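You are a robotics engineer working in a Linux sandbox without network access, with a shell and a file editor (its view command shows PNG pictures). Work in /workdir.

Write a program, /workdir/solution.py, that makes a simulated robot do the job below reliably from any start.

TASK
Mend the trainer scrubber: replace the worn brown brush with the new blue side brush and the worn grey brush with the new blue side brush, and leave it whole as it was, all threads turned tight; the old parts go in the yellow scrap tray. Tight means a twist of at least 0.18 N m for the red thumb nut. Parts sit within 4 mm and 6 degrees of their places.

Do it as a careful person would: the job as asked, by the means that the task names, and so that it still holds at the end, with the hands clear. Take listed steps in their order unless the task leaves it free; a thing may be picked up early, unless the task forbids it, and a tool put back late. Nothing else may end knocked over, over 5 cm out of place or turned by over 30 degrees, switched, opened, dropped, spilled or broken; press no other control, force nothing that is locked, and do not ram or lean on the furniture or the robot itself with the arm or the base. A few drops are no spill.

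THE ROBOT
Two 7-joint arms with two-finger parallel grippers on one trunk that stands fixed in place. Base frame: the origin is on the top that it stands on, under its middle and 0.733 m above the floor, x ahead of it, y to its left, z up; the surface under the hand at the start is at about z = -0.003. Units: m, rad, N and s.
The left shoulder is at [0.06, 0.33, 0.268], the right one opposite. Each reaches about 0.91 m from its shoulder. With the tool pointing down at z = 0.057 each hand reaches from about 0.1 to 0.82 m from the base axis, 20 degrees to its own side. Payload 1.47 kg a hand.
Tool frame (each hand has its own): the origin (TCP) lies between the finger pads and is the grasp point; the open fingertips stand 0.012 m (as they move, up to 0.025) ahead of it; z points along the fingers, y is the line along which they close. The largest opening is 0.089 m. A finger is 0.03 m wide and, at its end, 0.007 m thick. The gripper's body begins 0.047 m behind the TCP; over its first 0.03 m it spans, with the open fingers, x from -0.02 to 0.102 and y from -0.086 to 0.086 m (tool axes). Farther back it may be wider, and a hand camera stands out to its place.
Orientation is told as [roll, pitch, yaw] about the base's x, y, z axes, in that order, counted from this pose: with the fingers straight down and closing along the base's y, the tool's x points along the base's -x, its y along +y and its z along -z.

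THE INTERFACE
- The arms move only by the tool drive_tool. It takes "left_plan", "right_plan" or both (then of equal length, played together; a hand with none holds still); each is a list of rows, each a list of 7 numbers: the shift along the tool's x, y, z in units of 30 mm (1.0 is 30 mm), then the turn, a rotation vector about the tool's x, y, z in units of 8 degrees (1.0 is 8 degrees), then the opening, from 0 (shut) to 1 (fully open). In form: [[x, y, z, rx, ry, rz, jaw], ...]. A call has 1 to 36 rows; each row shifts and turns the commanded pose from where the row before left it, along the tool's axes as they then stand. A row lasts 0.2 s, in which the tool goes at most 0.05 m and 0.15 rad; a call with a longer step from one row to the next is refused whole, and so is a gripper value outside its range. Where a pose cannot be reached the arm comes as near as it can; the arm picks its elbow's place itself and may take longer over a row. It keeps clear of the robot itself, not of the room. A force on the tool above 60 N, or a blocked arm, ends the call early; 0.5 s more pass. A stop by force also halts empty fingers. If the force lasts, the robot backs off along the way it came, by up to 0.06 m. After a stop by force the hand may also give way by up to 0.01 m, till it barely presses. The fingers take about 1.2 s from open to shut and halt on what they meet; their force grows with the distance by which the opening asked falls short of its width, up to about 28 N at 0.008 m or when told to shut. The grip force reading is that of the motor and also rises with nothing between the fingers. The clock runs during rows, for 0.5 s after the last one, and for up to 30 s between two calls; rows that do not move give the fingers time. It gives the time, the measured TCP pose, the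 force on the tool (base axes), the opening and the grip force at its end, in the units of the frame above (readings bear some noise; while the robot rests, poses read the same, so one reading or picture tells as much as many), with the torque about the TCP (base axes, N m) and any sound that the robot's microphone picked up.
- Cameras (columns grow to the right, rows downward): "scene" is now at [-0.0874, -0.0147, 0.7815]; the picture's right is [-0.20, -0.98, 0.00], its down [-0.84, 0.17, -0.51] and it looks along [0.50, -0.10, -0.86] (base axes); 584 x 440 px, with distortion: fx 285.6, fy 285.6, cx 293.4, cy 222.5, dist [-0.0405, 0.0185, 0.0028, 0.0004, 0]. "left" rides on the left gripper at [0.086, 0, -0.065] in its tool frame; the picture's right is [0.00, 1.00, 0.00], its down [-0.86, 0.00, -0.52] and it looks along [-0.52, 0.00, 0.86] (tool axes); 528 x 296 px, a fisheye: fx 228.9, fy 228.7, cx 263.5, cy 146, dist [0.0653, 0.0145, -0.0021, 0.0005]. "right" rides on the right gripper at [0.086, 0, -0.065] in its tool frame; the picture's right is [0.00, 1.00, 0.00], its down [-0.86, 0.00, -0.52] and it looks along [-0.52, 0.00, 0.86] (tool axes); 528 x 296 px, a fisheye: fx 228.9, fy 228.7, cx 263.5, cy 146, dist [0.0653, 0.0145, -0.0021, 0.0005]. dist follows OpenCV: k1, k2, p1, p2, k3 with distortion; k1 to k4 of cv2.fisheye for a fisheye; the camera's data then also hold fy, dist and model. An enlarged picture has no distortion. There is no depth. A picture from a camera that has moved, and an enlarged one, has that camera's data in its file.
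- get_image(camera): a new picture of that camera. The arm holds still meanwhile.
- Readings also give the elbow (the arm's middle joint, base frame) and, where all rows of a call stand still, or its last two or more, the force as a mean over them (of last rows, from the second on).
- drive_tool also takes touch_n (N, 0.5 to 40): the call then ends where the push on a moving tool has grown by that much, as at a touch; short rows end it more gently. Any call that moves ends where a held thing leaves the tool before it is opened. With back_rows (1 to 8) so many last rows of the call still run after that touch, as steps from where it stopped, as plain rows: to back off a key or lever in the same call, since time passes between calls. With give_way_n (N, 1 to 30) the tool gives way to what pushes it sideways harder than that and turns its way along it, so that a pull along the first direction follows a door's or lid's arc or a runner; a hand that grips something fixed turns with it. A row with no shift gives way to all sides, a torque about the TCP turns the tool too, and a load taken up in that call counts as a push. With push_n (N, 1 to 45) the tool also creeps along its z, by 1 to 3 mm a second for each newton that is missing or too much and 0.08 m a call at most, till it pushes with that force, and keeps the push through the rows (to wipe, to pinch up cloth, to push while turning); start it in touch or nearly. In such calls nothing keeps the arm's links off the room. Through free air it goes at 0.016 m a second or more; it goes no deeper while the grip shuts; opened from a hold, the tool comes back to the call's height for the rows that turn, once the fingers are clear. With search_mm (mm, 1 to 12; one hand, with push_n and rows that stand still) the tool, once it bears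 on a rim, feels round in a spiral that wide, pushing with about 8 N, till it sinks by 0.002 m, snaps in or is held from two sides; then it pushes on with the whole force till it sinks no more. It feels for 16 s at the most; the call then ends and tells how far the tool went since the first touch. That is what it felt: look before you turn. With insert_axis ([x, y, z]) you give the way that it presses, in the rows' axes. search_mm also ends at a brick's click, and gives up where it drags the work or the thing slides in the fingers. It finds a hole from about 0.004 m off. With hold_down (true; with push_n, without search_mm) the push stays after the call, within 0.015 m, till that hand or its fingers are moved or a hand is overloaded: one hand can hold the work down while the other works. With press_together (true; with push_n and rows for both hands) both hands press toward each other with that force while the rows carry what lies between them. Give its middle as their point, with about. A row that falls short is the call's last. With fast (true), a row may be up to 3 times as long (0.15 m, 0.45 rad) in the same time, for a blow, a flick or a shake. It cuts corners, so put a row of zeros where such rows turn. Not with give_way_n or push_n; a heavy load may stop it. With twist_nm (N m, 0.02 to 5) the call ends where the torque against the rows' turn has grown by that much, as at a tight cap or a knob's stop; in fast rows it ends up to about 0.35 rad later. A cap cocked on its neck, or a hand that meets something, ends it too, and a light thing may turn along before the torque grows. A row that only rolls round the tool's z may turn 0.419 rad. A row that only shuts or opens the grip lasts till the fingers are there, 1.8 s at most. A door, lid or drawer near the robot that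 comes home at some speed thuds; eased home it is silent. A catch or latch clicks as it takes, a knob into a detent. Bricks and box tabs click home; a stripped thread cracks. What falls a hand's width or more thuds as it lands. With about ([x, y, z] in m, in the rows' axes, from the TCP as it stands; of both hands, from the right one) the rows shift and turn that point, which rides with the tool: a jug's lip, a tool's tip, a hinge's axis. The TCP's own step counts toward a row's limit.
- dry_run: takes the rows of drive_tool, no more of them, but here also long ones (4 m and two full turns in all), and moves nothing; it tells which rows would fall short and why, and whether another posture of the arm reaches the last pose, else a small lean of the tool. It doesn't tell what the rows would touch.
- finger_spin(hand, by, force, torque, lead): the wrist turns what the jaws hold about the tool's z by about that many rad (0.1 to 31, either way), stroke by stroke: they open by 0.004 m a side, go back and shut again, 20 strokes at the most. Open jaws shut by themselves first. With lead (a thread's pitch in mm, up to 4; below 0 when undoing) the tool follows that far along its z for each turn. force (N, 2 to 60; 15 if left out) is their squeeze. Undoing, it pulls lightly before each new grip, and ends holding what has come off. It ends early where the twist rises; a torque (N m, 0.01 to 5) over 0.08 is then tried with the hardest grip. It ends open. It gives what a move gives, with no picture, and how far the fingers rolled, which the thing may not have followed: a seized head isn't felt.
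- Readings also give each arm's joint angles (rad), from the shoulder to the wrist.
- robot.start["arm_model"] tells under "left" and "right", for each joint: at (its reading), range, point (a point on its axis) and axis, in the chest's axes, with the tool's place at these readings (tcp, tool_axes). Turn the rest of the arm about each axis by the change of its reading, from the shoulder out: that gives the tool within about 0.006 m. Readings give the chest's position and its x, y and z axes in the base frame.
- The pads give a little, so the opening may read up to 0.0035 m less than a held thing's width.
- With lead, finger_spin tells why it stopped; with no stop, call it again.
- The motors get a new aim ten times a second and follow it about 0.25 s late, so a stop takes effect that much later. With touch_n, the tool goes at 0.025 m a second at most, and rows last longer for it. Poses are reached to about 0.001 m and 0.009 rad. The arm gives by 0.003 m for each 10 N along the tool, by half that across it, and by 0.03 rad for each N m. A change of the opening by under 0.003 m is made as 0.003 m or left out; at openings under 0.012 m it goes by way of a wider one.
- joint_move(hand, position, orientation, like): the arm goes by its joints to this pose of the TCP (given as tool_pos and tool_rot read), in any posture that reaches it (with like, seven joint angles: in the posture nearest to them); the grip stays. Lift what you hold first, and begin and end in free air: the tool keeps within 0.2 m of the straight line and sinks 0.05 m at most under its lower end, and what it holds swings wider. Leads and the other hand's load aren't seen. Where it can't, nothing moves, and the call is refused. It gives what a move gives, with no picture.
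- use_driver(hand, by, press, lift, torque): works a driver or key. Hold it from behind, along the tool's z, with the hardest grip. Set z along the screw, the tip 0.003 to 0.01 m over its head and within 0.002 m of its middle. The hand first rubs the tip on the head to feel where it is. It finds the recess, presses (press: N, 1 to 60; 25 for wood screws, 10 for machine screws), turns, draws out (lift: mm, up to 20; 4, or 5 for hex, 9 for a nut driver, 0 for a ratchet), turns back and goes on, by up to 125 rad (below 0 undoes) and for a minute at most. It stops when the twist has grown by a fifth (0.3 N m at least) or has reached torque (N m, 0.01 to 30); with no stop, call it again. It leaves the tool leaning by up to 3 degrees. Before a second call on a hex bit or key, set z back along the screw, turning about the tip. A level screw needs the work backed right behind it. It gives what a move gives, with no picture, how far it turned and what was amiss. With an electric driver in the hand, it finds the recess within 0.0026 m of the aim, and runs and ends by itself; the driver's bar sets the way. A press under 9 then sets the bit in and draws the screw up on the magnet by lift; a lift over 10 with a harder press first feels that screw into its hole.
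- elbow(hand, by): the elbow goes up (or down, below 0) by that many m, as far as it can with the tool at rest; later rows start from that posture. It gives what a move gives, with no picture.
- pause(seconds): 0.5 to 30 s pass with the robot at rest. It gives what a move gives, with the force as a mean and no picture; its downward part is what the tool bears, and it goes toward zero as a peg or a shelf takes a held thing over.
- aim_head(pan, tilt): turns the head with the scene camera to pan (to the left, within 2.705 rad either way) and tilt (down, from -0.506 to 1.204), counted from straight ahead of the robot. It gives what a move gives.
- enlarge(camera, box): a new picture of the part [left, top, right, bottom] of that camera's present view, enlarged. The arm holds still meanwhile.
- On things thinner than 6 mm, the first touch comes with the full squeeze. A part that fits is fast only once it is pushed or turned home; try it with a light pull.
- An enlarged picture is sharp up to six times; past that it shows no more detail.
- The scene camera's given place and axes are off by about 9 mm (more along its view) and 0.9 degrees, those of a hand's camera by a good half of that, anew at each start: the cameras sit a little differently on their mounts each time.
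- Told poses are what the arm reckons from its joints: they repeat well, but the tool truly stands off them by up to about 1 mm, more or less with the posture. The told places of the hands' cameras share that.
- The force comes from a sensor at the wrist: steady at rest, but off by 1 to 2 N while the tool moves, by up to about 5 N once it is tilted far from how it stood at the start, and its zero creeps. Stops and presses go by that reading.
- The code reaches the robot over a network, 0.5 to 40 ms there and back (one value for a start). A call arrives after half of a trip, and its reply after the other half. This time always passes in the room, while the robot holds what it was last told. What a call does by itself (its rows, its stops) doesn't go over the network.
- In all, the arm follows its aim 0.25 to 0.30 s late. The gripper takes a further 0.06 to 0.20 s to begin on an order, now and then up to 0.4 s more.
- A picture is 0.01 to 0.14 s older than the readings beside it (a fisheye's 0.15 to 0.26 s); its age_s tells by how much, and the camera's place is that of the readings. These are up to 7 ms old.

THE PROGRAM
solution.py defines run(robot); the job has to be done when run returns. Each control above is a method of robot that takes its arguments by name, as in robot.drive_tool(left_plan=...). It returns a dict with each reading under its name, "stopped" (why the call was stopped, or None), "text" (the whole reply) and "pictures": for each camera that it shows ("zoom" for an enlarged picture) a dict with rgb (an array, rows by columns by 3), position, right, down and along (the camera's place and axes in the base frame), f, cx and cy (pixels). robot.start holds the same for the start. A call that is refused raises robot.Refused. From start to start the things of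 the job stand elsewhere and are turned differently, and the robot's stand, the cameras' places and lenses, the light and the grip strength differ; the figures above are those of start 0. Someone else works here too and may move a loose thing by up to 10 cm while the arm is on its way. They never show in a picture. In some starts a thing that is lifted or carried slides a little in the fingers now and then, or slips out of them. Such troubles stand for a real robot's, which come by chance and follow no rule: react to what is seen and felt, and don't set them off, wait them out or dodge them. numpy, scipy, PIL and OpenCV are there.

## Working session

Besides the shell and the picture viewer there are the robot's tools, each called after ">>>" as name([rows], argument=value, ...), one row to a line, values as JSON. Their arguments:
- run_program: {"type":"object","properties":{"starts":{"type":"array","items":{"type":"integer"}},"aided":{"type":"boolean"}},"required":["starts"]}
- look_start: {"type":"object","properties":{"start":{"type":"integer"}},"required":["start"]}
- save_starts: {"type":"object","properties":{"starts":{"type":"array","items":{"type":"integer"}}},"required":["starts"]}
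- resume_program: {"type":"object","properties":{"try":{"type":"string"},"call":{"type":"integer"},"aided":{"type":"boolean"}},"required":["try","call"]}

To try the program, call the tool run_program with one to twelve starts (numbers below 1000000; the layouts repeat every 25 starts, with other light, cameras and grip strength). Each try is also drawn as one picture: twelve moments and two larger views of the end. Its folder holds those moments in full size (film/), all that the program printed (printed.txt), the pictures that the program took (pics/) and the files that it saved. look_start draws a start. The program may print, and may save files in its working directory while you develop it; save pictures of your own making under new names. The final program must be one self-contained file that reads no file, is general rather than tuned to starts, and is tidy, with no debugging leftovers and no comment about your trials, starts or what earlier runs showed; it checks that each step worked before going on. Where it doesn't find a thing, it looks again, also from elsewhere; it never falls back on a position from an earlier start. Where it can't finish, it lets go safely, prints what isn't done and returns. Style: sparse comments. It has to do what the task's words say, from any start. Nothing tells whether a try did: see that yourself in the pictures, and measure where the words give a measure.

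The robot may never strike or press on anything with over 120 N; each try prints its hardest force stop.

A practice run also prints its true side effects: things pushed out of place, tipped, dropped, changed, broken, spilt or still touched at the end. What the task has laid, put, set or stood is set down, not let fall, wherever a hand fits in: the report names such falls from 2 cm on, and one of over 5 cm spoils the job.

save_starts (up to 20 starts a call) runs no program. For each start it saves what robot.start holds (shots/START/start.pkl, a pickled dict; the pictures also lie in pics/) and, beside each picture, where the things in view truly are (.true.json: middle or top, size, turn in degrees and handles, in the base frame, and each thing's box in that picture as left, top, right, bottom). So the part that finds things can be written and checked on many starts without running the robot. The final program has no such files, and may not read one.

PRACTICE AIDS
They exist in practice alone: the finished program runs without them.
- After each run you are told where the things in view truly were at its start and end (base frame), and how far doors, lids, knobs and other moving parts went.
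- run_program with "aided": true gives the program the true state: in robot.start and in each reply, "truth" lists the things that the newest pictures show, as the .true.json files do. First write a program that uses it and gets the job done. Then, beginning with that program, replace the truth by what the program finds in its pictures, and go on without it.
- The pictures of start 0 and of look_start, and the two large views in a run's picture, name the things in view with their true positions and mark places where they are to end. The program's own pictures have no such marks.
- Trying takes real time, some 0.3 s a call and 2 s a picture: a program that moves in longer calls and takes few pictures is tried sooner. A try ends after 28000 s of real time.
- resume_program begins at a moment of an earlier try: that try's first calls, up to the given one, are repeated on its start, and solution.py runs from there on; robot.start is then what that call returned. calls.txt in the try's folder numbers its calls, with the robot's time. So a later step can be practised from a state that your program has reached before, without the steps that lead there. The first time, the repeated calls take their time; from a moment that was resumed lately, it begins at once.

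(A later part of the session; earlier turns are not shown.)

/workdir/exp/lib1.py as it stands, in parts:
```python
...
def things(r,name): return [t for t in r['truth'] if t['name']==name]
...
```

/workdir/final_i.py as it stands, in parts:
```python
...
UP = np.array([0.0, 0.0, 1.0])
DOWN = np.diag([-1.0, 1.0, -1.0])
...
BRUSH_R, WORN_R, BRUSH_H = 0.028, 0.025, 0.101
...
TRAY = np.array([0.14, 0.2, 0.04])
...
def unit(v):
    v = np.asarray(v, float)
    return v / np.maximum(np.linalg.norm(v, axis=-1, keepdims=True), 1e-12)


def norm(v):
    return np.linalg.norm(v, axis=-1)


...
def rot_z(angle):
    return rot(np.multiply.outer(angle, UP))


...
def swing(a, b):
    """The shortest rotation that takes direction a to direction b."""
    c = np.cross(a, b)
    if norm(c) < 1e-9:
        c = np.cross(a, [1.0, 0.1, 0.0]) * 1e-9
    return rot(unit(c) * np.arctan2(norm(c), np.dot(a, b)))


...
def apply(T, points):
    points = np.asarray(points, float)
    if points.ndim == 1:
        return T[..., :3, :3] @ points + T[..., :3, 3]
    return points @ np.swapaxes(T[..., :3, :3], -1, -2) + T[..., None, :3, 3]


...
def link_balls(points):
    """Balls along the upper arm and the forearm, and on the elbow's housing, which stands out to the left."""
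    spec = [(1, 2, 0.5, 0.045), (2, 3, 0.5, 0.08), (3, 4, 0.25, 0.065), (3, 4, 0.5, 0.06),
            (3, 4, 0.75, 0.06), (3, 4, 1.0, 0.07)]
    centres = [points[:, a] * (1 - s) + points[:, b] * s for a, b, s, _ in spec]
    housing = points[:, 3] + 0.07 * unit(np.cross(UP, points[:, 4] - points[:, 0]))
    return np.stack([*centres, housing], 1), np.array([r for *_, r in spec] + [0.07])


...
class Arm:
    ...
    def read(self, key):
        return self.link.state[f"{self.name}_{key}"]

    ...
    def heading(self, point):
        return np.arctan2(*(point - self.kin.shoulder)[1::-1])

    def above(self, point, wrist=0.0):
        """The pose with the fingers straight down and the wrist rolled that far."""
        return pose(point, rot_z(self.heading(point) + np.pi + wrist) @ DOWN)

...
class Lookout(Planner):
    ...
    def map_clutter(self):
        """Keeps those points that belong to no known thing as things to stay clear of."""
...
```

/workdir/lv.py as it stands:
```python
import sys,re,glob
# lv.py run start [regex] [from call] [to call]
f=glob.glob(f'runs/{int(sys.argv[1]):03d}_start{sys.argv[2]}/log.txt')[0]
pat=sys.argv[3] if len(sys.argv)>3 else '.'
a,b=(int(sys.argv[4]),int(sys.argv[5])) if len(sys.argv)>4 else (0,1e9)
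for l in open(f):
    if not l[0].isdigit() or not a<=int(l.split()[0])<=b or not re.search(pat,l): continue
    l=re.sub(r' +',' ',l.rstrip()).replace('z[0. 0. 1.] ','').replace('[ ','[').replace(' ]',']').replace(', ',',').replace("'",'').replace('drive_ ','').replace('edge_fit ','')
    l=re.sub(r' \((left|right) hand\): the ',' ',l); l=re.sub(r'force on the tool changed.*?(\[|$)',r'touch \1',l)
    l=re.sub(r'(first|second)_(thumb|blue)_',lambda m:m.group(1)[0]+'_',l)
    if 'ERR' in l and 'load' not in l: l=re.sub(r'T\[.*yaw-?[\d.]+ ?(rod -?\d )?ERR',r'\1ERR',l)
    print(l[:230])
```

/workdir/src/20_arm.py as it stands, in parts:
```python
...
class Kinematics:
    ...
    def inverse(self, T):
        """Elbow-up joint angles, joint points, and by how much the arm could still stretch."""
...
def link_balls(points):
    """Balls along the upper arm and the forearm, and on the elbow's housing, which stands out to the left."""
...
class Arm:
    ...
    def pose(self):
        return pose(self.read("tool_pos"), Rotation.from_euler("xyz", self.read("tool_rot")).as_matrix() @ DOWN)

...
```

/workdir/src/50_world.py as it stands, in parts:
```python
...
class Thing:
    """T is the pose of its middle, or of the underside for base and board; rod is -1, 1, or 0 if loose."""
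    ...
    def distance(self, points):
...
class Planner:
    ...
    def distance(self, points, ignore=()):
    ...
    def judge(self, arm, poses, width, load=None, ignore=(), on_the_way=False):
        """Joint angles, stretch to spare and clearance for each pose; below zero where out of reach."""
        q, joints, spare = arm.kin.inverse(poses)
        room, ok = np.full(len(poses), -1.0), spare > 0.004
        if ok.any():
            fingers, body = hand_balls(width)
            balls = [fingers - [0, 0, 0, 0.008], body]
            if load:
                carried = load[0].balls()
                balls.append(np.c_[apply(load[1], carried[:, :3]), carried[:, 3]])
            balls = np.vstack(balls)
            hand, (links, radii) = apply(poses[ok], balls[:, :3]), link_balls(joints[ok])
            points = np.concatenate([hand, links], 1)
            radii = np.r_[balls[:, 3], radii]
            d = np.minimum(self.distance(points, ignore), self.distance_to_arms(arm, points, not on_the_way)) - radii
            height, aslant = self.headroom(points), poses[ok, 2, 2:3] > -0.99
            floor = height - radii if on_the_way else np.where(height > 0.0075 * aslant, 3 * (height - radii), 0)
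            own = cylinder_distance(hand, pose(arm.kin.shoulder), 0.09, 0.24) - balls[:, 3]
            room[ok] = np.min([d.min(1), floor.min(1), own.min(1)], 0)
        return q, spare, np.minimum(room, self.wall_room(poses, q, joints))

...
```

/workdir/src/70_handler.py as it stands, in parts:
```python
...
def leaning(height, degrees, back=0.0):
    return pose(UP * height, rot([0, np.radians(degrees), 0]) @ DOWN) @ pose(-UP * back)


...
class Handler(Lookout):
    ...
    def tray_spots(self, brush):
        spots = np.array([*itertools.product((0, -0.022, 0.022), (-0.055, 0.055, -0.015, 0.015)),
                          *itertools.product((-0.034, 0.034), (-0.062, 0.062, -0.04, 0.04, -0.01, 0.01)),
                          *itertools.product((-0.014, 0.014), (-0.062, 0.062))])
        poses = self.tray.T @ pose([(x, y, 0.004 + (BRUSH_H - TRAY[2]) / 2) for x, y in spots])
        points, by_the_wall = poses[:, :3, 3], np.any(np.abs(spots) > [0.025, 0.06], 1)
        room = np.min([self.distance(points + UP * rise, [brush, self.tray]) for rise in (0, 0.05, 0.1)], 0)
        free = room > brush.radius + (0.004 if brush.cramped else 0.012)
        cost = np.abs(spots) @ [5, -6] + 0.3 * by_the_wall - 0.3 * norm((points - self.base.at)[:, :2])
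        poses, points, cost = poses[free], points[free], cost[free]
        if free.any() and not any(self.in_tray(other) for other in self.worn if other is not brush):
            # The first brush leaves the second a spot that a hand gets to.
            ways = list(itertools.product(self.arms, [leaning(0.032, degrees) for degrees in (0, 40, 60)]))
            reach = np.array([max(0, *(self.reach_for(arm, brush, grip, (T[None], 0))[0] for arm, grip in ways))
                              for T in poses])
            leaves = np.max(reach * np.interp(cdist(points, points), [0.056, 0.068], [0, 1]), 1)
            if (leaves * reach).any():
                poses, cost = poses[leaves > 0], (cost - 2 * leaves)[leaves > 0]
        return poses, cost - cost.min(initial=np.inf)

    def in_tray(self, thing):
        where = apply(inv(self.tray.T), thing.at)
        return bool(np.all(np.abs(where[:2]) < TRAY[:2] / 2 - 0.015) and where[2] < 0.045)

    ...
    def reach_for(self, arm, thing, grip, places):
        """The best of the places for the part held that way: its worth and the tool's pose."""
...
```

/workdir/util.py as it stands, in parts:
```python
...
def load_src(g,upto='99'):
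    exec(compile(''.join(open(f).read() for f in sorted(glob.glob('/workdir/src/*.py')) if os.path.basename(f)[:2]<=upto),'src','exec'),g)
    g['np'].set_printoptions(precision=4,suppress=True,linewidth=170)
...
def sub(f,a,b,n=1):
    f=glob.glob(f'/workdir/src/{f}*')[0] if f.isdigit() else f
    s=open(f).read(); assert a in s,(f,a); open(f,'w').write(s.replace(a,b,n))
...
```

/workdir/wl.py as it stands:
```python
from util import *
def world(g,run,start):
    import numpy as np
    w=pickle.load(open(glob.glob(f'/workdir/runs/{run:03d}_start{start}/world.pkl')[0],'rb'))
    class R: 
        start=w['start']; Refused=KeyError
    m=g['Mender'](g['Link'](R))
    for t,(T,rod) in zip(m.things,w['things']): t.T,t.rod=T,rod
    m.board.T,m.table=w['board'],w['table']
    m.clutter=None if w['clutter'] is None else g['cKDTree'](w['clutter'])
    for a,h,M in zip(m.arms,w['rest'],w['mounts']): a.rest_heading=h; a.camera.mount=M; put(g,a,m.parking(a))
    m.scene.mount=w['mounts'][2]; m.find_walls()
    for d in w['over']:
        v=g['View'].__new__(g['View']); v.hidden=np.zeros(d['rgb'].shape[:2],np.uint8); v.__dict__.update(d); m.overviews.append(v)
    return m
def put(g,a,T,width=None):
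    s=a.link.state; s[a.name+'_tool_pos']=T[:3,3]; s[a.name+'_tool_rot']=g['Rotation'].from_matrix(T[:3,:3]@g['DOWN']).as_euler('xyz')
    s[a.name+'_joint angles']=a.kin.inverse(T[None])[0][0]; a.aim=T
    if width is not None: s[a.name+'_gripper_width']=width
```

```bash
cd /workdir; export PYTHONPATH=.:$PYTHONPATH OMP_NUM_THREADS=1; sed -n 135,200p src/20_arm.py; sed -n 205,250p src/50_world.py; cat > /tmp/lf.py <<'E'
from wl import *
load_src(globals())
np.set_printoptions(linewidth=200,precision=3,suppress=True)
import json
for f in glob.glob('shots/16/pics/*scene*.true.json')+glob.glob('shots/16/*scene*.true.json'):
    d=json.load(open(f)); print([t for t in (d if isinstance(d,list) else d.get('things',d)) if 'leaf' in str(t)][:1])
for r,s in (66,366),(64,316),(64,291),(64,1016),(64,1041):
    m=world(globals(),r,s); c=m.clutter.data
    k=c[(c[:,0]>0.3)&(c[:,0]<0.8)&(c[:,1]>0.15)&(c[:,1]<0.4)]
    top=k[k[:,2]>k[:,2].max()-0.03]
    print(s,len(k),k.min(0),k.max(0),'top',top.min(0),top.max(0))
    a=m.arms[0]
    z=unit(np.array([0.744,-0.443,-0.5])); T=pose([0.8617,0.0483,0.087],swing(-UP,z)@DOWN)
    q,j,sp=a.kin.inverse(T[None]); (L,),R=link_balls(j)
    if s==366: print(q,sp,j[0,3],j[0,4]); print(L)
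    print(m.distance(L,[])-R)
E
python /tmp/lf.py
```

```text
    def distance(self, points):
        return arm_distance(points, self.pose, self.kin.forward(self.joints[None])[1], self.width)

    def rows(self, poses):
        steps = inv(np.concatenate([self.aim[None], poses[:-1]])) @ poses
        rows = np.c_[steps[:, :3, 3] / 0.03, np.degrees(rotvec(steps[:, :3, :3])) / 8]
        return [row + [float(self.jaw / SPAN)] for row in rows.round(6).tolist()]

    def follow(self, poses, **options):
        """Drives through the poses; gives the reason if the arm was stopped."""
        poses = np.asarray(poses)
        for i in range(0, len(poses), 36):
            part = poses[i:i + 36]
            stopped = self.link("drive_tool", **{f"{self.name}_plan": self.rows(part)}, **options)["stopped"]
            yielded = stopped or "push_n" in options or "give_way_n" in options
            self.aim = self.pose if yielded else part[-1].copy()
            if stopped and "left the tool" in stopped:
                raise Trouble(f"a part slipped out of the {self.name} hand")
            if stopped:
                return stopped
            off = inv(self.pose) @ self.aim
            if norm(off[:3, 3]) > 0.015 or norm(rotvec(off[:3, :3])) > 0.2:
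                self.aim = self.pose
                raise Trouble(f"the {self.name} arm fell short of its goal")
        return None

    def move(self, T, step=0.03, rest=0, **options):
        return self.follow(np.concatenate([line(self.aim, T, step), np.tile(T, (rest, 1, 1))]), **options)

    def shift(self, d, step=0.03, **options):
        return self.move(shifted(self.aim, d), step, **options)

    def roll(self, angle, advance=0.0, turn=0.4, **options):
        s = np.linspace(0, 1, int(np.ceil(abs(angle) / turn)) + 1)[1:]
        if len(s):
            return self.follow(self.aim @ pose(np.outer(s, UP) * advance, rot_z(s * angle)), **options)

    def home_in(self, T, within=0.0005, tries=3):
        """Takes out what the arm is off by, in free air."""
        for _ in range(tries):
            off = inv(self.pose) @ T
            if norm(off[:3, 3]) < within and norm(rotvec(off[:3, :3])) < 14 * within:
                break
            self.aim = self.pose
            self.move(T)

    @property
    def wrist(self):
        """How far the downward hand is rolled from the middle of its range."""
        return wrap(np.arctan2(self.aim[1, 0], self.aim[0, 0]) - self.heading(self.aim[:3, 3]))

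    def heading(self, point):
        return np.arctan2(*(point - self.kin.shoulder)[1::-1])

    def above(self, point, wrist=0.0):
        """The pose with the fingers straight down and the wrist rolled that far."""
        return pose(point, rot_z(self.heading(point) + np.pi + wrist) @ DOWN)

    def set_jaw(self, width):
        self.jaw = float(np.clip(width, 0, SPAN))
        return self.follow([self.aim])


                need = np.minimum(ends[0] + 0.4 * norm(across[:, :3, 3] - start[:3, 3]),
                                  ends[1] + 0.4 * norm(across[:, :3, 3] - goal[:3, 3]))
                need = np.r_[[ends[0]] * len(up), np.minimum(need, 0.026), [ends[1]] * len(down)]
                margin = (room - need).min()
                if margin >= 0:
                    return poses
                best = max(best, (margin, poses), key=lambda option: option[0])
        return best[1]

    def travel(self, arm, goal, within=0.0015):
        other = self.other(arm)
        if norm(goal[:3, 3] - self.parking(arm)[:3, 3]) > 0.01:
            self.park(other)
            if abs(arm.joints[2]) > 1.4 and not arm.load:
                self.park(arm)
        way = self.route(arm, goal)
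        if way is None and self.is_parked(other):
            other.rest_rise = 0.08
            self.park(other)
            way = self.route(arm, goal)
        if way is None:
            self.shunned.append((arm, goal))
            raise NoWay(f"there is no clear way for the {arm.name} arm")
        high = 1 + max(np.flatnonzero(way[:, 2, 3] > self.safe_height(arm) - 0.025), default=-1)
        stopped = arm.follow(way[:high], **({"touch_n": 10} if self.wary else {})) or arm.follow(way[high:], touch_n=8)
        self.wary = bool(stopped)
        if stopped:
            self.note_bump(arm.pose[:3, 3])
            raise Trouble(f"the {arm.name} arm was stopped on its way: {stopped}")
        sag = arm.kin.inverse(goal[None])[1][0, 3] - arm.read("elbow")
        if norm(sag) > 0.07 and sag[2] > 0.005:
            self.link("elbow", hand=arm.name, by=float(sag[2] + 0.02))
        arm.home_in(goal, within)

    def is_parked(self, arm):
        return norm(arm.pose[:3, 3] - self.parking(arm)[:3, 3]) < 0.02

    def park(self, arm):
        if not self.is_parked(arm):
            self.travel(arm, self.parking(arm), 0.005)
        if abs(arm.joints[2]) > 1 and not arm.load:
            with contextlib.suppress(Trouble):
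                self.link("joint_move", hand=arm.name, position=arm.read("tool_pos"), orientation=arm.read("tool_rot"),
                          like=arm.kin.inverse(arm.pose[None])[0][0].tolist())
                arm.aim = arm.pose

[{'name': 'scrubber leaflet', 'centre': [0.534, 0.305, 0.133], 'size': [0.42, 0.193, 0.265], 'yaw': 0.0, 'tilt': 0, 'foot_top_z': [0.0, 0.265], 'box': [167, 135, 249, 259]}]
366 1686 [0.324 0.204 0.048] [0.768 0.372 0.264] top [0.324 0.324 0.24 ] [0.732 0.372 0.264]
[[0.39  1.22  0.    0.877 1.555 0.127 2.05 ]] [0.018] [0.331 0.219 0.319] [0.641 0.091 0.214]
[[0.187 0.278 0.318]
 [0.323 0.222 0.344]
 [0.409 0.187 0.293]
 [0.486 0.155 0.267]
 [0.564 0.123 0.24 ]
 [0.641 0.091 0.214]
 [0.358 0.283 0.319]]
[0.109 0.061 0.068 0.084 0.059 0.037 0.009]
316 1527 [0.312 0.216 0.048] [0.756 0.372 0.264] top [0.324 0.324 0.24 ] [0.696 0.372 0.264]
[0.103 0.054 0.074 0.081 0.059 0.037 0.001]
291 2060 [0.312 0.204 0.048] [0.768 0.372 0.276] top [0.324 0.324 0.252] [0.636 0.372 0.276]
[ 0.098  0.044  0.062  0.078  0.059  0.039 -0.009]
1016 1631 [0.312 0.192 0.048] [0.768 0.36  0.276] top [0.324 0.336 0.252] [0.72  0.36  0.276]
[0.103 0.052 0.069 0.084 0.059 0.038 0.   ]
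1041 1551 [0.312 0.228 0.048] [0.756 0.384 0.276] top [0.324 0.336 0.252] [0.648 0.372 0.276]
[0.108 0.061 0.078 0.089 0.058 0.037 0.008]
```

```bash
cd /workdir; sed -n 27,88p src/50_world.py
```

```text
    def distance(self, points):
        if self.kind == "base":
            return np.minimum(box_distance(points, self.T, PLATE * [1, 1, 2]), box_distance(points, self.T, MAT))
        if self.kind == "tray":
            return np.maximum(box_distance(points, self.T, TRAY),
                              -box_distance(points, self.T @ pose(UP * 0.484), [*TRAY[:2] - 0.006, 1.0]))
        if self.kind in ("bar", "board"):
            return box_distance(points, self.T, BAR if self.kind == "bar" else BOARD * [1, 1, 2])
        return cylinder_distance(points, self.T, self.radius, self.height)

    def balls(self):
        if self.kind == "bar":
            return np.array([(x, 0, 0, 0.014) for x in np.linspace(-0.08, 0.08, 9)])
        if self.kind == "nut":
            return np.array([(0, 0, 0, NUT_R)])
        return np.array([(0, 0, z, self.radius + 0.002) for z in (-0.028, 0, 0.025)])


class Planner:
    """Knows what stands where, and finds poses and ways that keep clear of it."""

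    def __init__(self, link):
        self.link = link
        self.arms = [Arm(link, "left"), Arm(link, "right")]
        self.things, self.walls, self.shunned, self.bumps = [], [], [], []
        self.table, self.clutter, self.wary = -0.004, None, False
        self.board = Thing("board", "work board")

    def other(self, arm):
        return self.arms[arm is self.arms[0]]

    def parking(self, arm):
        turn = rot_z(arm.rest_heading)
        offset = [REST_REACH - 0.8 * arm.rest_rise, 0, 0.2 + arm.rest_rise]
        return pose(arm.kin.shoulder + turn @ offset, turn @ rot_z(np.pi) @ DOWN)

    @property
    def margin(self):
        """The berth that an arm gives the rest of the robot."""
        return 0.007 if any(thing.cramped for thing in self.things) else 0.02

    def headroom(self, points):
        d = points[..., 2] - self.table
        return d if self.board.T is None else np.minimum(d, self.board.distance(points))

    def distance(self, points, ignore=()):
        held = [a.load[0] for a in self.arms if a.load]
        mast = np.multiply.outer(np.interp(points[..., 2], [0.25, 0.7], [0, -0.16]), [1, 0])
        d = norm(points[..., :2] - mast) - 0.03 - self.margin
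        for thing in self.things:
            if thing not in ignore and thing not in held and thing.T is not None:
                d = np.minimum(d, thing.distance(points))
        if self.clutter is not None:
            clear = self.clutter.query(points, distance_upper_bound=0.2)[0] - 0.015
            for thing in self.things:
                if thing.cramped:
                    clear += 0.02 * (norm(points - thing.at) < 0.12)
            d = np.minimum(d, clear)
        for arm in self.arms:
            d = np.minimum(d, cylinder_distance(points, pose(arm.kin.shoulder * [1, 1, 0]), 0.075, 0.3))
        return d
```

```bash
cd /workdir; export PYTHONPATH=.:$PYTHONPATH OMP_NUM_THREADS=1; python - <<'E'
from util import *
sub('70','*itertools.product((-0.014, 0.014), (-0.062, 0.062))])','*itertools.product((-0.026, 0.026), (-0.062, 0.062))])')
s=open('src/70_handler.py').read()
a=s.index('            # The first brush leaves the second'); b=s.index('    def in_tray')
s=s[:a]+'''            leaves = self.prospects(poses)
            if leaves.any():
                poses, cost = poses[leaves > 0], (cost - 2 * leaves)[leaves > 0]
        return poses, cost - cost.min(initial=np.inf)

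    def prospects(self, poses):
        """For a first brush at each of the poses, how well a hand gets the second to one of the others."""
        def best_reach(places):
            return max(0, *(self.reach_for(arm, second, leaning(0.032, degrees), places)[0]
                            for arm in self.arms for degrees in (0, 40, 60)))

        first, second = Thing("worn", "first brush"), Thing("worn", "second brush")
        second.cramped, leaves = True, []
        reach = np.array([best_reach((T[None], 0)) for T in poses])
        self.things.append(first)
        for first.T, reached in zip(poses, reach):
            crowding = np.interp(norm(poses[:, :3, 3] - first.at), [0.055, 0.056, 0.068], [9, 0.3, 0])
            best = np.argsort(crowding - reach)[:3]
            leaves.append(best_reach((poses[best], crowding[best])) if reached else 0)
        self.things.remove(first)
        return np.array(leaves)

'''+s[b:]
open('src/70_handler.py','w').write(s)
sub('20','''    housing = points[:, 3] + 0.07 * unit(np.cross(UP, points[:, 4] - points[:, 0]))
    return np.stack([*centres, housing], 1), np.array([r for *_, r in spec] + [0.07])''','''    housing = points[:, 3] + 0.07 * unit(np.cross(UP, points[:, 4] - points[:, 0]))
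    swivelled = housing - UP * 0.025
    return np.stack([*centres, housing, swivelled], 1), np.array([r for *_, r in spec] + [0.07, 0.07])''')
E
grep -n "link_balls\|self.things =" src/*.py; time python /tmp/reg.py src
```

```text
src/20_arm.py:71:def link_balls(points):
src/20_arm.py:83:    (links,), radii = link_balls(joints)
src/50_world.py:108:            hand, (links, radii) = apply(poses[ok], balls[:, :3]), link_balls(joints[ok])
src/60_lookout.py:16:        self.things = [self.base, self.tray, self.bar, *self.rods.values(), *self.nuts, *self.worn, *self.new]
(35, 101) r0.9 l0.8 l0.9 r1.0[0.    0.055] C -- l1.0[ 0.    -0.055] r1.0 l1.0 r1.0 l1.0
(35, 109) r0.9 r0.8 l0.9 l1.0[-0.    -0.055] r1.0 l1.0[-0.     0.055] C -- l1.0 r1.0 r1.0
(40, 210) r0.9 r0.8 r0.9 r0.5[ 0.    -0.015] l1.0 C r0.2[-0.034 -0.062] r0.3 r1.0 r1.0 r0.9
(43, 218) r0.9 l0.8 r0.8 r0.6[ 0.    -0.055] l1.0 l0.5[-0.022  0.055] l1.0 r1.0 r1.0 l1.0
(49, 257) l0.8 l0.8 r0.9 l1.0[0.    0.055] r1.0 r1.0[ 0.    -0.055] l1.0 r1.0 l1.0 l1.0
(49, 258) r0.9 r0.7 r0.7 r1.0[-0.    -0.055] l0.8 r1.0[0.    0.055] r1.0 r0.9 l1.0 r1.0
(53, 266) l0.8 l0.8 r0.9 r0.3[ 0.034 -0.062] l1.0 r0.5[-0.034 -0.062] r1.0 r1.0 l1.0 l1.0
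(53, 270) r0.9 r0.8 r0.9 r1.0[ 0.034 -0.062] r1.0 r0.8[-0.034 -0.062] r1.0 r1.0 r1.0 r1.0
(56, 266) l0.8 l0.8 r0.9 r0.4[ 0.034 -0.062] l1.0 r0.5[-0.034 -0.062] r1.0 r1.0 l1.0 l1.0
(56, 270) r0.9 r0.8 r0.9 r1.0[ 0.034 -0.062] r1.0 l0.9[-0.034 -0.062] r1.0 r1.0 r1.0 r1.0
(57, 270) r0.9 r0.8 r0.9 l0.8[ 0.034 -0.04 ] r1.0 r0.9[-0.034 -0.062] r1.0 r1.0 r1.0 r1.0
(59, 279) r0.9 r0.8 r0.8 l0.1[ 0.034 -0.062] r1.0 C --[0.    0.055] C -- r1.0 l1.0 r1.0
(59, 280) l0.9 r0.6 r0.7 r1.0[0.    0.055] r0.8 r1.0[ 0.    -0.055] C -- r0.8 l0.8 r0.9
(61, 287) r0.9 r0.8 l0.6 r1.0[ 0.    -0.055] l0.8 l1.0[-0.     0.055] C -- l0.9 r1.0 r1.0
(64, 291) l0.8 l0.8 r0.9 r0.4[-0.034  0.062] l1.0 r0.5[0.034 0.062] r1.0 r1.0 l1.0 l1.0
(64, 316) l0.8 l0.8 r0.9 r0.3[-0.034  0.062] l1.0 r0.5[0.034 0.062] r1.0 r1.0 l1.0 l1.0
(64, 1016) l0.8 l0.8 r0.9 r0.4[ 0.034 -0.062] l1.0 r0.5[-0.034 -0.062] r1.0 r1.0 l1.0 l1.0
(64, 1041) l0.8 l0.8 r0.9 r0.4[ 0.034 -0.062] l1.0 r0.5[-0.034 -0.062] r1.0 r1.0 l1.0 l1.0
(66, 366) l0.8 l0.8 r0.9 r0.4[ 0.034 -0.062] r1.0 r0.5[-0.034 -0.062] l1.0 r1.0 l1.0 l1.0
real	1m21.521s
user	2m37.733s
sys	0m1.497s
```

```bash
cd /workdir; export PYTHONPATH=.:$PYTHONPATH OMP_NUM_THREADS=1; cat > /tmp/rm.py <<'E'
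import sys
from wl import *
load_src(globals())
np.set_printoptions(linewidth=200,precision=3,suppress=True)
m=world(globals(),int(sys.argv[1]),int(sys.argv[2]))
print(m.tray.at,np.degrees(np.arctan2(m.tray.T[1,0],m.tray.T[0,0])), m.walls,m.base.at)
b=m.worn[0]
xs=np.array([-0.034,-0.022,0,0.022,0.034]); ys=np.array([-0.062,-0.04,-0.015,0.015,0.04,0.062])
for arm in m.arms:
  rows=[]
  for deg in (0,15,-15,30,40,60):
    g=leaning(0.032,deg)
    rows.append(np.array([[max(0,m.reach_for(arm,b,g,((m.tray.T@pose([x,y,0.004+(BRUSH_H-TRAY[2])/2]))[None],0))[0]) for y in ys] for x in xs]))
  print(arm.name)
  if np.any(rows):
    for i in range(len(xs)): print(' | '.join(' '.join('%2d'%(v*99) for v in r[i]) for r in rows))
a=m.arms[0]
for x,y in (0.022,0.055),(0.022,-0.055),(-0.022,-0.055),(-0.022,0.055):
  T=a.above(apply(m.tray.T,[x,y,0.072])); q,j,sp=a.kin.inverse(T[None]); (L,),R=link_balls(j); print(x,y,q[0,:6],sp,m.distance(L,[])-R,L[-2])
E
python /tmp/rm.py 59 279; python - <<'E'
from PIL import Image
import glob
f=sorted(glob.glob('/workdir/runs/059_start279/film/*'));print(len(f))
Image.open(f[-1]).convert('RGB').resize((584,440)).save('/workdir/pics/m.png') if 0 else Image.open('/workdir/runs/059_start279/film.png').crop((54,600,586,1000)).save('/workdir/pics/m.png')
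E
```

```text
[0.878 0.155 0.019] -176.021975076243 [(array([-0.118,  0.993,  0.   ]), np.float64(0.4505488408596998))] [0.499 0.07  0.011]
left
 0  0  0  0  0  0 |  0  0  0  0  0  0 |  0  0  0  0  0  0 |  0  0  0  0  0  0 |  0  0  0  0  0  0 |  0  0  0  0  0  0
 0  0  0  0  0  0 |  0  0  0  0  0  0 |  0  0  0  0  0  0 |  0  0  0  0  0  0 |  0  0  0  0  0  0 |  0  0  0  0  0  0
 0  0  0  0  0  0 |  0  0  0  0  0  0 |  0  0  0  0  0  0 |  0  0  0  0  0  0 |  0  0  0  0  0  0 |  0  0  0  0  0  0
 0  0  0  0  0  0 |  0  0  0  0  0  0 |  0  0  0  0  0  0 |  0  0  0  0  0  0 |  0  0  0  0  0  0 |  0  0  0  0  0  0
 0  0  0  0  0  0 |  0  0  0  0  0  0 |  0  0  0  0  0  0 |  0  0  0  0  0  0 | 49 40  0  0  0  0 | 47 39  0  0  0  0
right
0.022 0.055 [ 0.281 -0.3    0.     1.7    0.     1.5  ] [-1.] [0.213 0.234 0.275 0.322 0.379 0.435 0.316 0.313] [0.044 0.407 0.563]
0.022 -0.055 [ 0.152 -0.3    0.     1.7    0.     1.5  ] [-1.] [0.213 0.226 0.28  0.336 0.399 0.459 0.31  0.307] [0.035 0.405 0.563]
-0.022 -0.055 [ 0.141 -0.3    0.     1.7    0.     1.5  ] [-1.] [0.213 0.225 0.281 0.337 0.4   0.461 0.31  0.307] [0.034 0.404 0.563]
-0.022 0.055 [ 0.264 -0.3    0.     1.7    0.     1.5  ] [-1.] [0.213 0.233 0.276 0.324 0.382 0.439 0.315 0.312] [0.043 0.407 0.563]
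12
```

View /workdir/pics/m.png

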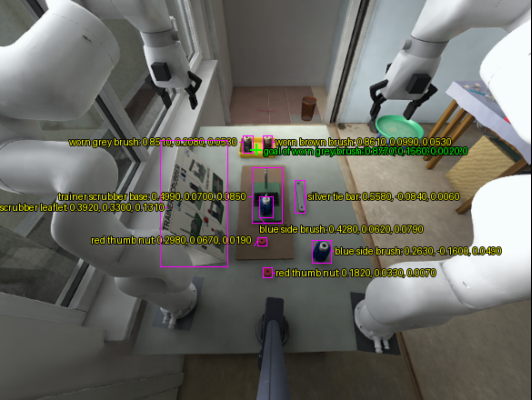

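```bash
cd /workdir; export PYTHONPATH=.:$PYTHONPATH OMP_NUM_THREADS=1; grep -l "LEANT" runs/0[456]*/log.txt | while read f; do echo $f $(grep LEANT $f | cut -c1-100 | head -3); done; python lv.py 59 279 'put_in_tray|set_down left|\. l \{touch_n: (3.5|8)\} \[0.8' | cut -c1-170; cat > /tmp/lf.py <<'E'
from wl import *
load_src(globals())
np.set_printoptions(linewidth=200,precision=3,suppress=True)
for (r,s),pts in ((59,279),[(0.851,0.208),(0.861,0.099),(0.84,0.215),(0.845,0.145)]),((66,366),[(0.858,0.078),(0.862,0.048),(0.848,0.051)]):
  m=world(globals(),r,s); m.cloud=m.clutter.data; globals()['solid']=lambda p:m.cloud; m.map_clutter(); a=m.arms[0]
  c=m.clutter.data; k=c[(c[:,0]>0.15)&(c[:,0]<0.8)&(c[:,1]>0.15)&(c[:,1]<0.42)]; top=k[k[:,2]>k[:,2].max()-0.03]; print(s,top.min(0),top.max(0))
  for p in pts:
    for deg in 30,40,50,60:
      T=a.above(np.r_[p,0.087]); T=pose(T[:3,3],rot_z(a.heading(T[:3,3])+np.pi))@leaning(0,deg)
      q,j,sp=a.kin.inverse(T[None]); (L,),R=link_balls(j); print(p,deg,q[0,[1,3,4,5]],sp,(m.distance(L,[])-R)[[1,2,-2,-1]],L[-2])
E
python /tmp/lf.py
```

```text
runs/053_start266/log.txt 404 614s !! LEANT ['the left forearm leant on something, up to 22 N'] 405 618s !! LEANT ['the left forearm leant on something, up to 71 N'] 406 619s !! LEANT ['the left forearm leant on something, up to 15 N']
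runs/059_start280/log.txt 384 596s !! LEANT ['the right upper arm leant on something, up to 6 N']
runs/067_start366/log.txt 45 715s !! LEANT ['the left forearm leant on something, up to 10 N']
284 424s > put_in_tray left
289 435s > set_down left T[0.86 0.0988 0.0533] z[-0. -0. 1.] yaw154.0
347 519s > put_in_tray left
351 528s > set_down left T[0.8511 0.2082 0.0533] z[0. -0. 1.] yaw154.3
279 [0.192 0.324 0.252] [0.48  0.396 0.276]
(0.851, 0.208) 30 [ 1.028  1.088 -0.     0.502] [0.038] [ 0.045  0.051  0.014 -0.011] [0.345 0.357 0.374]
(0.851, 0.208) 40 [ 0.973  1.299 -0.     0.171] [0.064] [0.057 0.05  0.028 0.003] [0.339 0.358 0.389]
(0.851, 0.208) 50 [ 0.984  1.412 -0.    -0.127] [0.081] [0.055 0.04  0.026 0.001] [0.34  0.357 0.386]
(0.851, 0.208) 60 [ 1.042  1.449 -0.    -0.397] [0.087] [ 0.042  0.025  0.01  -0.015] [0.347 0.357 0.37 ]
(0.861, 0.099) 30 [ 1.273  0.637 -0.     0.708] [0.005] [ 0.027  0.066 -0.026 -0.04 ] [0.363 0.315 0.304]
(0.861, 0.099) 40 [ 1.122  1.021 -0.     0.301] [0.031] [ 0.048  0.071  0.    -0.019] [0.355 0.318 0.348]
(0.861, 0.099) 50 [ 1.106  1.175 -0.    -0.012] [0.048] [ 0.05   0.066  0.004 -0.017] [0.354 0.318 0.352]
(0.861, 0.099) 60 [ 1.153  1.225 -0.    -0.284] [0.054] [ 0.043  0.058 -0.006 -0.024] [0.357 0.317 0.339]
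(0.84, 0.215) 30 [ 0.972  1.19  -0.     0.456] [0.05] [0.056 0.056 0.029 0.004] [0.339 0.36  0.39 ]
(0.84, 0.215) 40 [ 0.93   1.38  -0.     0.133] [0.076] [0.066 0.05  0.04  0.015] [0.334 0.36  0.401]
(0.84, 0.215) 50 [ 0.946  1.485 -0.    -0.162] [0.093] [0.063 0.04  0.036 0.011] [0.336 0.36  0.397]
(0.84, 0.215) 60 [ 1.008  1.519 -0.    -0.432] [0.098] [ 0.048  0.026  0.019 -0.006] [0.343 0.359 0.38 ]
(0.845, 0.145) 30 [ 1.06   1.029 -0.     0.529] [0.032] [ 0.05   0.067  0.009 -0.014] [0.35  0.334 0.365]
(0.845, 0.145) 40 [ 0.997  1.254 -0.     0.192] [0.058] [0.062 0.066 0.025 0.001] [0.343 0.335 0.383]
(0.845, 0.145) 50 [ 1.004  1.372 -0.    -0.107] [0.075] [ 0.061  0.057  0.023 -0.001] [0.344 0.335 0.381]
(0.845, 0.145) 60 [ 1.061  1.411 -0.    -0.377] [0.081] [ 0.05   0.046  0.009 -0.014] [0.35  0.334 0.365]
366 [0.324 0.324 0.24 ] [0.732 0.372 0.264]
(0.858, 0.078) 30 [ 1.334  0.524 -0.     0.76 ] [0.001] [ 0.022  0.036 -0.032 -0.049] [0.364 0.307 0.285]
(0.858, 0.078) 40 [1.141 0.986 0.    0.316] [0.027] [ 0.058  0.059  0.008 -0.012] [0.356 0.31  0.342]
(0.858, 0.078) 50 [1.121 1.148 0.    0.   ] [0.044] [ 0.061  0.054  0.013 -0.008] [0.354 0.31  0.348]
(0.858, 0.078) 60 [ 1.166  1.2   -0.    -0.272] [0.051] [ 0.053  0.041  0.002 -0.017] [0.358 0.309 0.335]
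(0.862, 0.048) 30 [ 1.365  0.466 -0.     0.787] [-1.] [ 0.023  0.041 -0.032 -0.046] [0.364 0.297 0.276]
(0.862, 0.048) 40 [1.229 0.821 0.    0.393] [0.014] [ 0.049  0.054 -0.004 -0.021] [0.36  0.299 0.316]
(0.862, 0.048) 50 [1.184 1.026 0.    0.058] [0.031] [ 0.056  0.054  0.004 -0.013] [0.358 0.299 0.33 ]
(0.862, 0.048) 60 [ 1.223  1.089 -0.    -0.217] [0.038] [ 0.05   0.042 -0.003 -0.02 ] [0.36  0.299 0.318]
(0.848, 0.051) 30 [ 1.314  0.562 -0.     0.742] [0.002] [ 0.033  0.049 -0.02  -0.038] [0.363 0.297 0.291]
(0.848, 0.051) 40 [1.136 0.996 0.    0.312] [0.028] [ 0.065  0.069  0.015 -0.004] [0.355 0.3   0.344]
(0.848, 0.051) 50 [ 1.117  1.155  0.    -0.003] [0.045] [ 0.068  0.065  0.019 -0.   ] [0.353 0.3   0.349]
(0.848, 0.051) 60 [ 1.163  1.207 -0.    -0.275] [0.052] [ 0.061  0.051  0.009 -0.008] [0.357 0.299 0.336]
```

```bash
cd /workdir; export PYTHONPATH=.:$PYTHONPATH OMP_NUM_THREADS=1; cp src_bak_064/20_arm.py src/20_arm.py; python - <<'E'
from util import *
sub('50','''            points = np.concatenate([hand, links], 1)
''','''            # The elbow's housing dips where the forearm has to twist or the wrist bends through straight.
            links[:, -1, 2] -= 0.035 * np.minimum(np.abs(q[ok, 4]) / 1.2 + (q[ok, 5] < 0.1), 1)
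            points = np.concatenate([hand, links], 1)
''')
E
time python /tmp/reg.py src;  python /tmp/rm.py 59 279 | head -8
```

```text
(35, 101) r0.9 l0.8 l0.9 r1.0[0.    0.055] C -- l1.0[ 0.    -0.055] r1.0 l1.0 r1.0 l1.0
(35, 109) r0.9 r0.8 l0.9 l1.0[-0.    -0.055] r1.0 l1.0[-0.     0.055] C -- l1.0 r1.0 r1.0
(40, 210) r0.9 r0.8 r0.9 r0.5[ 0.    -0.015] l1.0 C r0.2[-0.034 -0.062] r0.3 r1.0 r1.0 r0.9
(43, 218) r0.9 l0.8 r0.8 r0.8[ 0.022 -0.055] l1.0 l0.6[-0.022  0.055] l1.0 r1.0 r1.0 l1.0
(49, 257) l0.8 l0.8 r0.9 l0.9[0.022 0.055] r1.0 r1.0[ 0.    -0.055] l1.0 r1.0 l1.0 l1.0
(49, 258) r0.9 r0.7 r0.7 r1.0[-0.    -0.055] l1.0 r1.0[0.    0.055] r1.0 r0.9 l1.0 r1.0
(53, 266) l0.8 l0.8 r0.9 l0.5[-0.034  0.01 ] l1.0 r0.7[-0.022 -0.055] r1.0 r1.0 l1.0 l1.0
(53, 270) r0.9 r0.8 r0.9 r1.0[ 0.034 -0.062] r1.0 r0.8[-0.034 -0.062] r1.0 r1.0 r1.0 r1.0
(56, 266) l0.8 l0.8 r0.9 l0.4[-0.034  0.01 ] l1.0 r0.7[-0.022 -0.055] r1.0 r1.0 l1.0 l1.0
(56, 270) r0.9 r0.8 r0.9 r1.0[ 0.034 -0.062] r1.0 l0.9[-0.034 -0.062] r1.0 r1.0 r1.0 r1.0
(57, 270) r0.9 r0.8 r0.9 l0.8[ 0.034 -0.04 ] r1.0 r0.9[-0.034 -0.062] r1.0 r1.0 r1.0 r1.0
(59, 279) r0.9 r0.8 r0.8 l0.4[0.022 0.015] r1.0 l0.1[ 0.034 -0.062] C -- r1.0 l1.0 r1.0
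(59, 280) l0.9 r0.6 r0.7 r1.0[0.    0.055] r0.8 r1.0[ 0.    -0.055] C -- r0.8 l1.0 r0.9
(61, 287) r0.9 r0.8 l0.6 r1.0[ 0.    -0.055] l0.8 l1.0[-0.     0.055] C -- l0.9 r1.0 r1.0
(64, 291) l0.8 l0.8 r0.9 r0.4[-0.034  0.062] l1.0 r0.5[0.034 0.062] r1.0 r1.0 l1.0 l1.0
(64, 316) l0.8 l0.8 r0.9 l0.3[ 0.034 -0.01 ] l1.0 r0.7[0.022 0.055] r1.0 r1.0 l1.0 l1.0
(64, 1016) l0.8 l0.8 r0.9 r0.4[ 0.034 -0.062] l1.0 r0.5[-0.034 -0.062] r1.0 r1.0 l1.0 l1.0
(64, 1041) l0.8 l0.8 r0.9 l0.4[-0.034  0.01 ] l1.0 r0.7[-0.022 -0.055] r1.0 r1.0 l1.0 l1.0
(66, 366) l0.8 l0.8 r0.9 r0.4[ 0.    -0.055] r1.0 l-0.3[-0.034  0.01 ] l1.0 r1.0 l1.0 l1.0
[0.878 0.155 0.019] -176.021975076243 [(array([-0.118,  0.993,  0.   ]), np.float64(0.4505488408596998))] [0.499 0.07  0.011]
left
 0  0  0  0  0  0 |  0  0  0  0  0  0 |  0  0  0  0  0  0 |  0  0  0  0  0  0 |  0  0  0  0  0  0 |  0  0  0  0  0  0
 0  0  0  0  0  0 |  0  0  0  0  0  0 |  0  0  0  0  0  0 |  0  0  0  0  0  0 |  0  0  0  0  0  0 |  0  0  0  0  0  0
 0  0  0  0  0  0 |  0  0  0  0  0  0 |  0  0  0  0  0  0 |  0  0  0  0  0  0 |  0  0  0  0  0  0 |  0  0  0  0  0  0
 0  0  0  0  0  0 |  0  0  0  0  0  0 |  0  0  0  0  0  0 | 52 39  0  0  0  0 | 56 57 58 37  0  0 |  0  0  0  0  0  0
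 0  0  0  0  0  0 |  0  0  0  0  0  0 |  0  0  0  0  0  0 | 87 76 60  0  0  0 | 66 54 55 60 46  0 |  0  0  0  0  0  0
right
real	1m15.593s
user	2m27.467s
sys	0m1.271s
```

```bash
cd /workdir; cat src/*.py exp/dbg.py > solution.py; python -c "import solution"; rm -f log.txt
```

```text
(no output)
```

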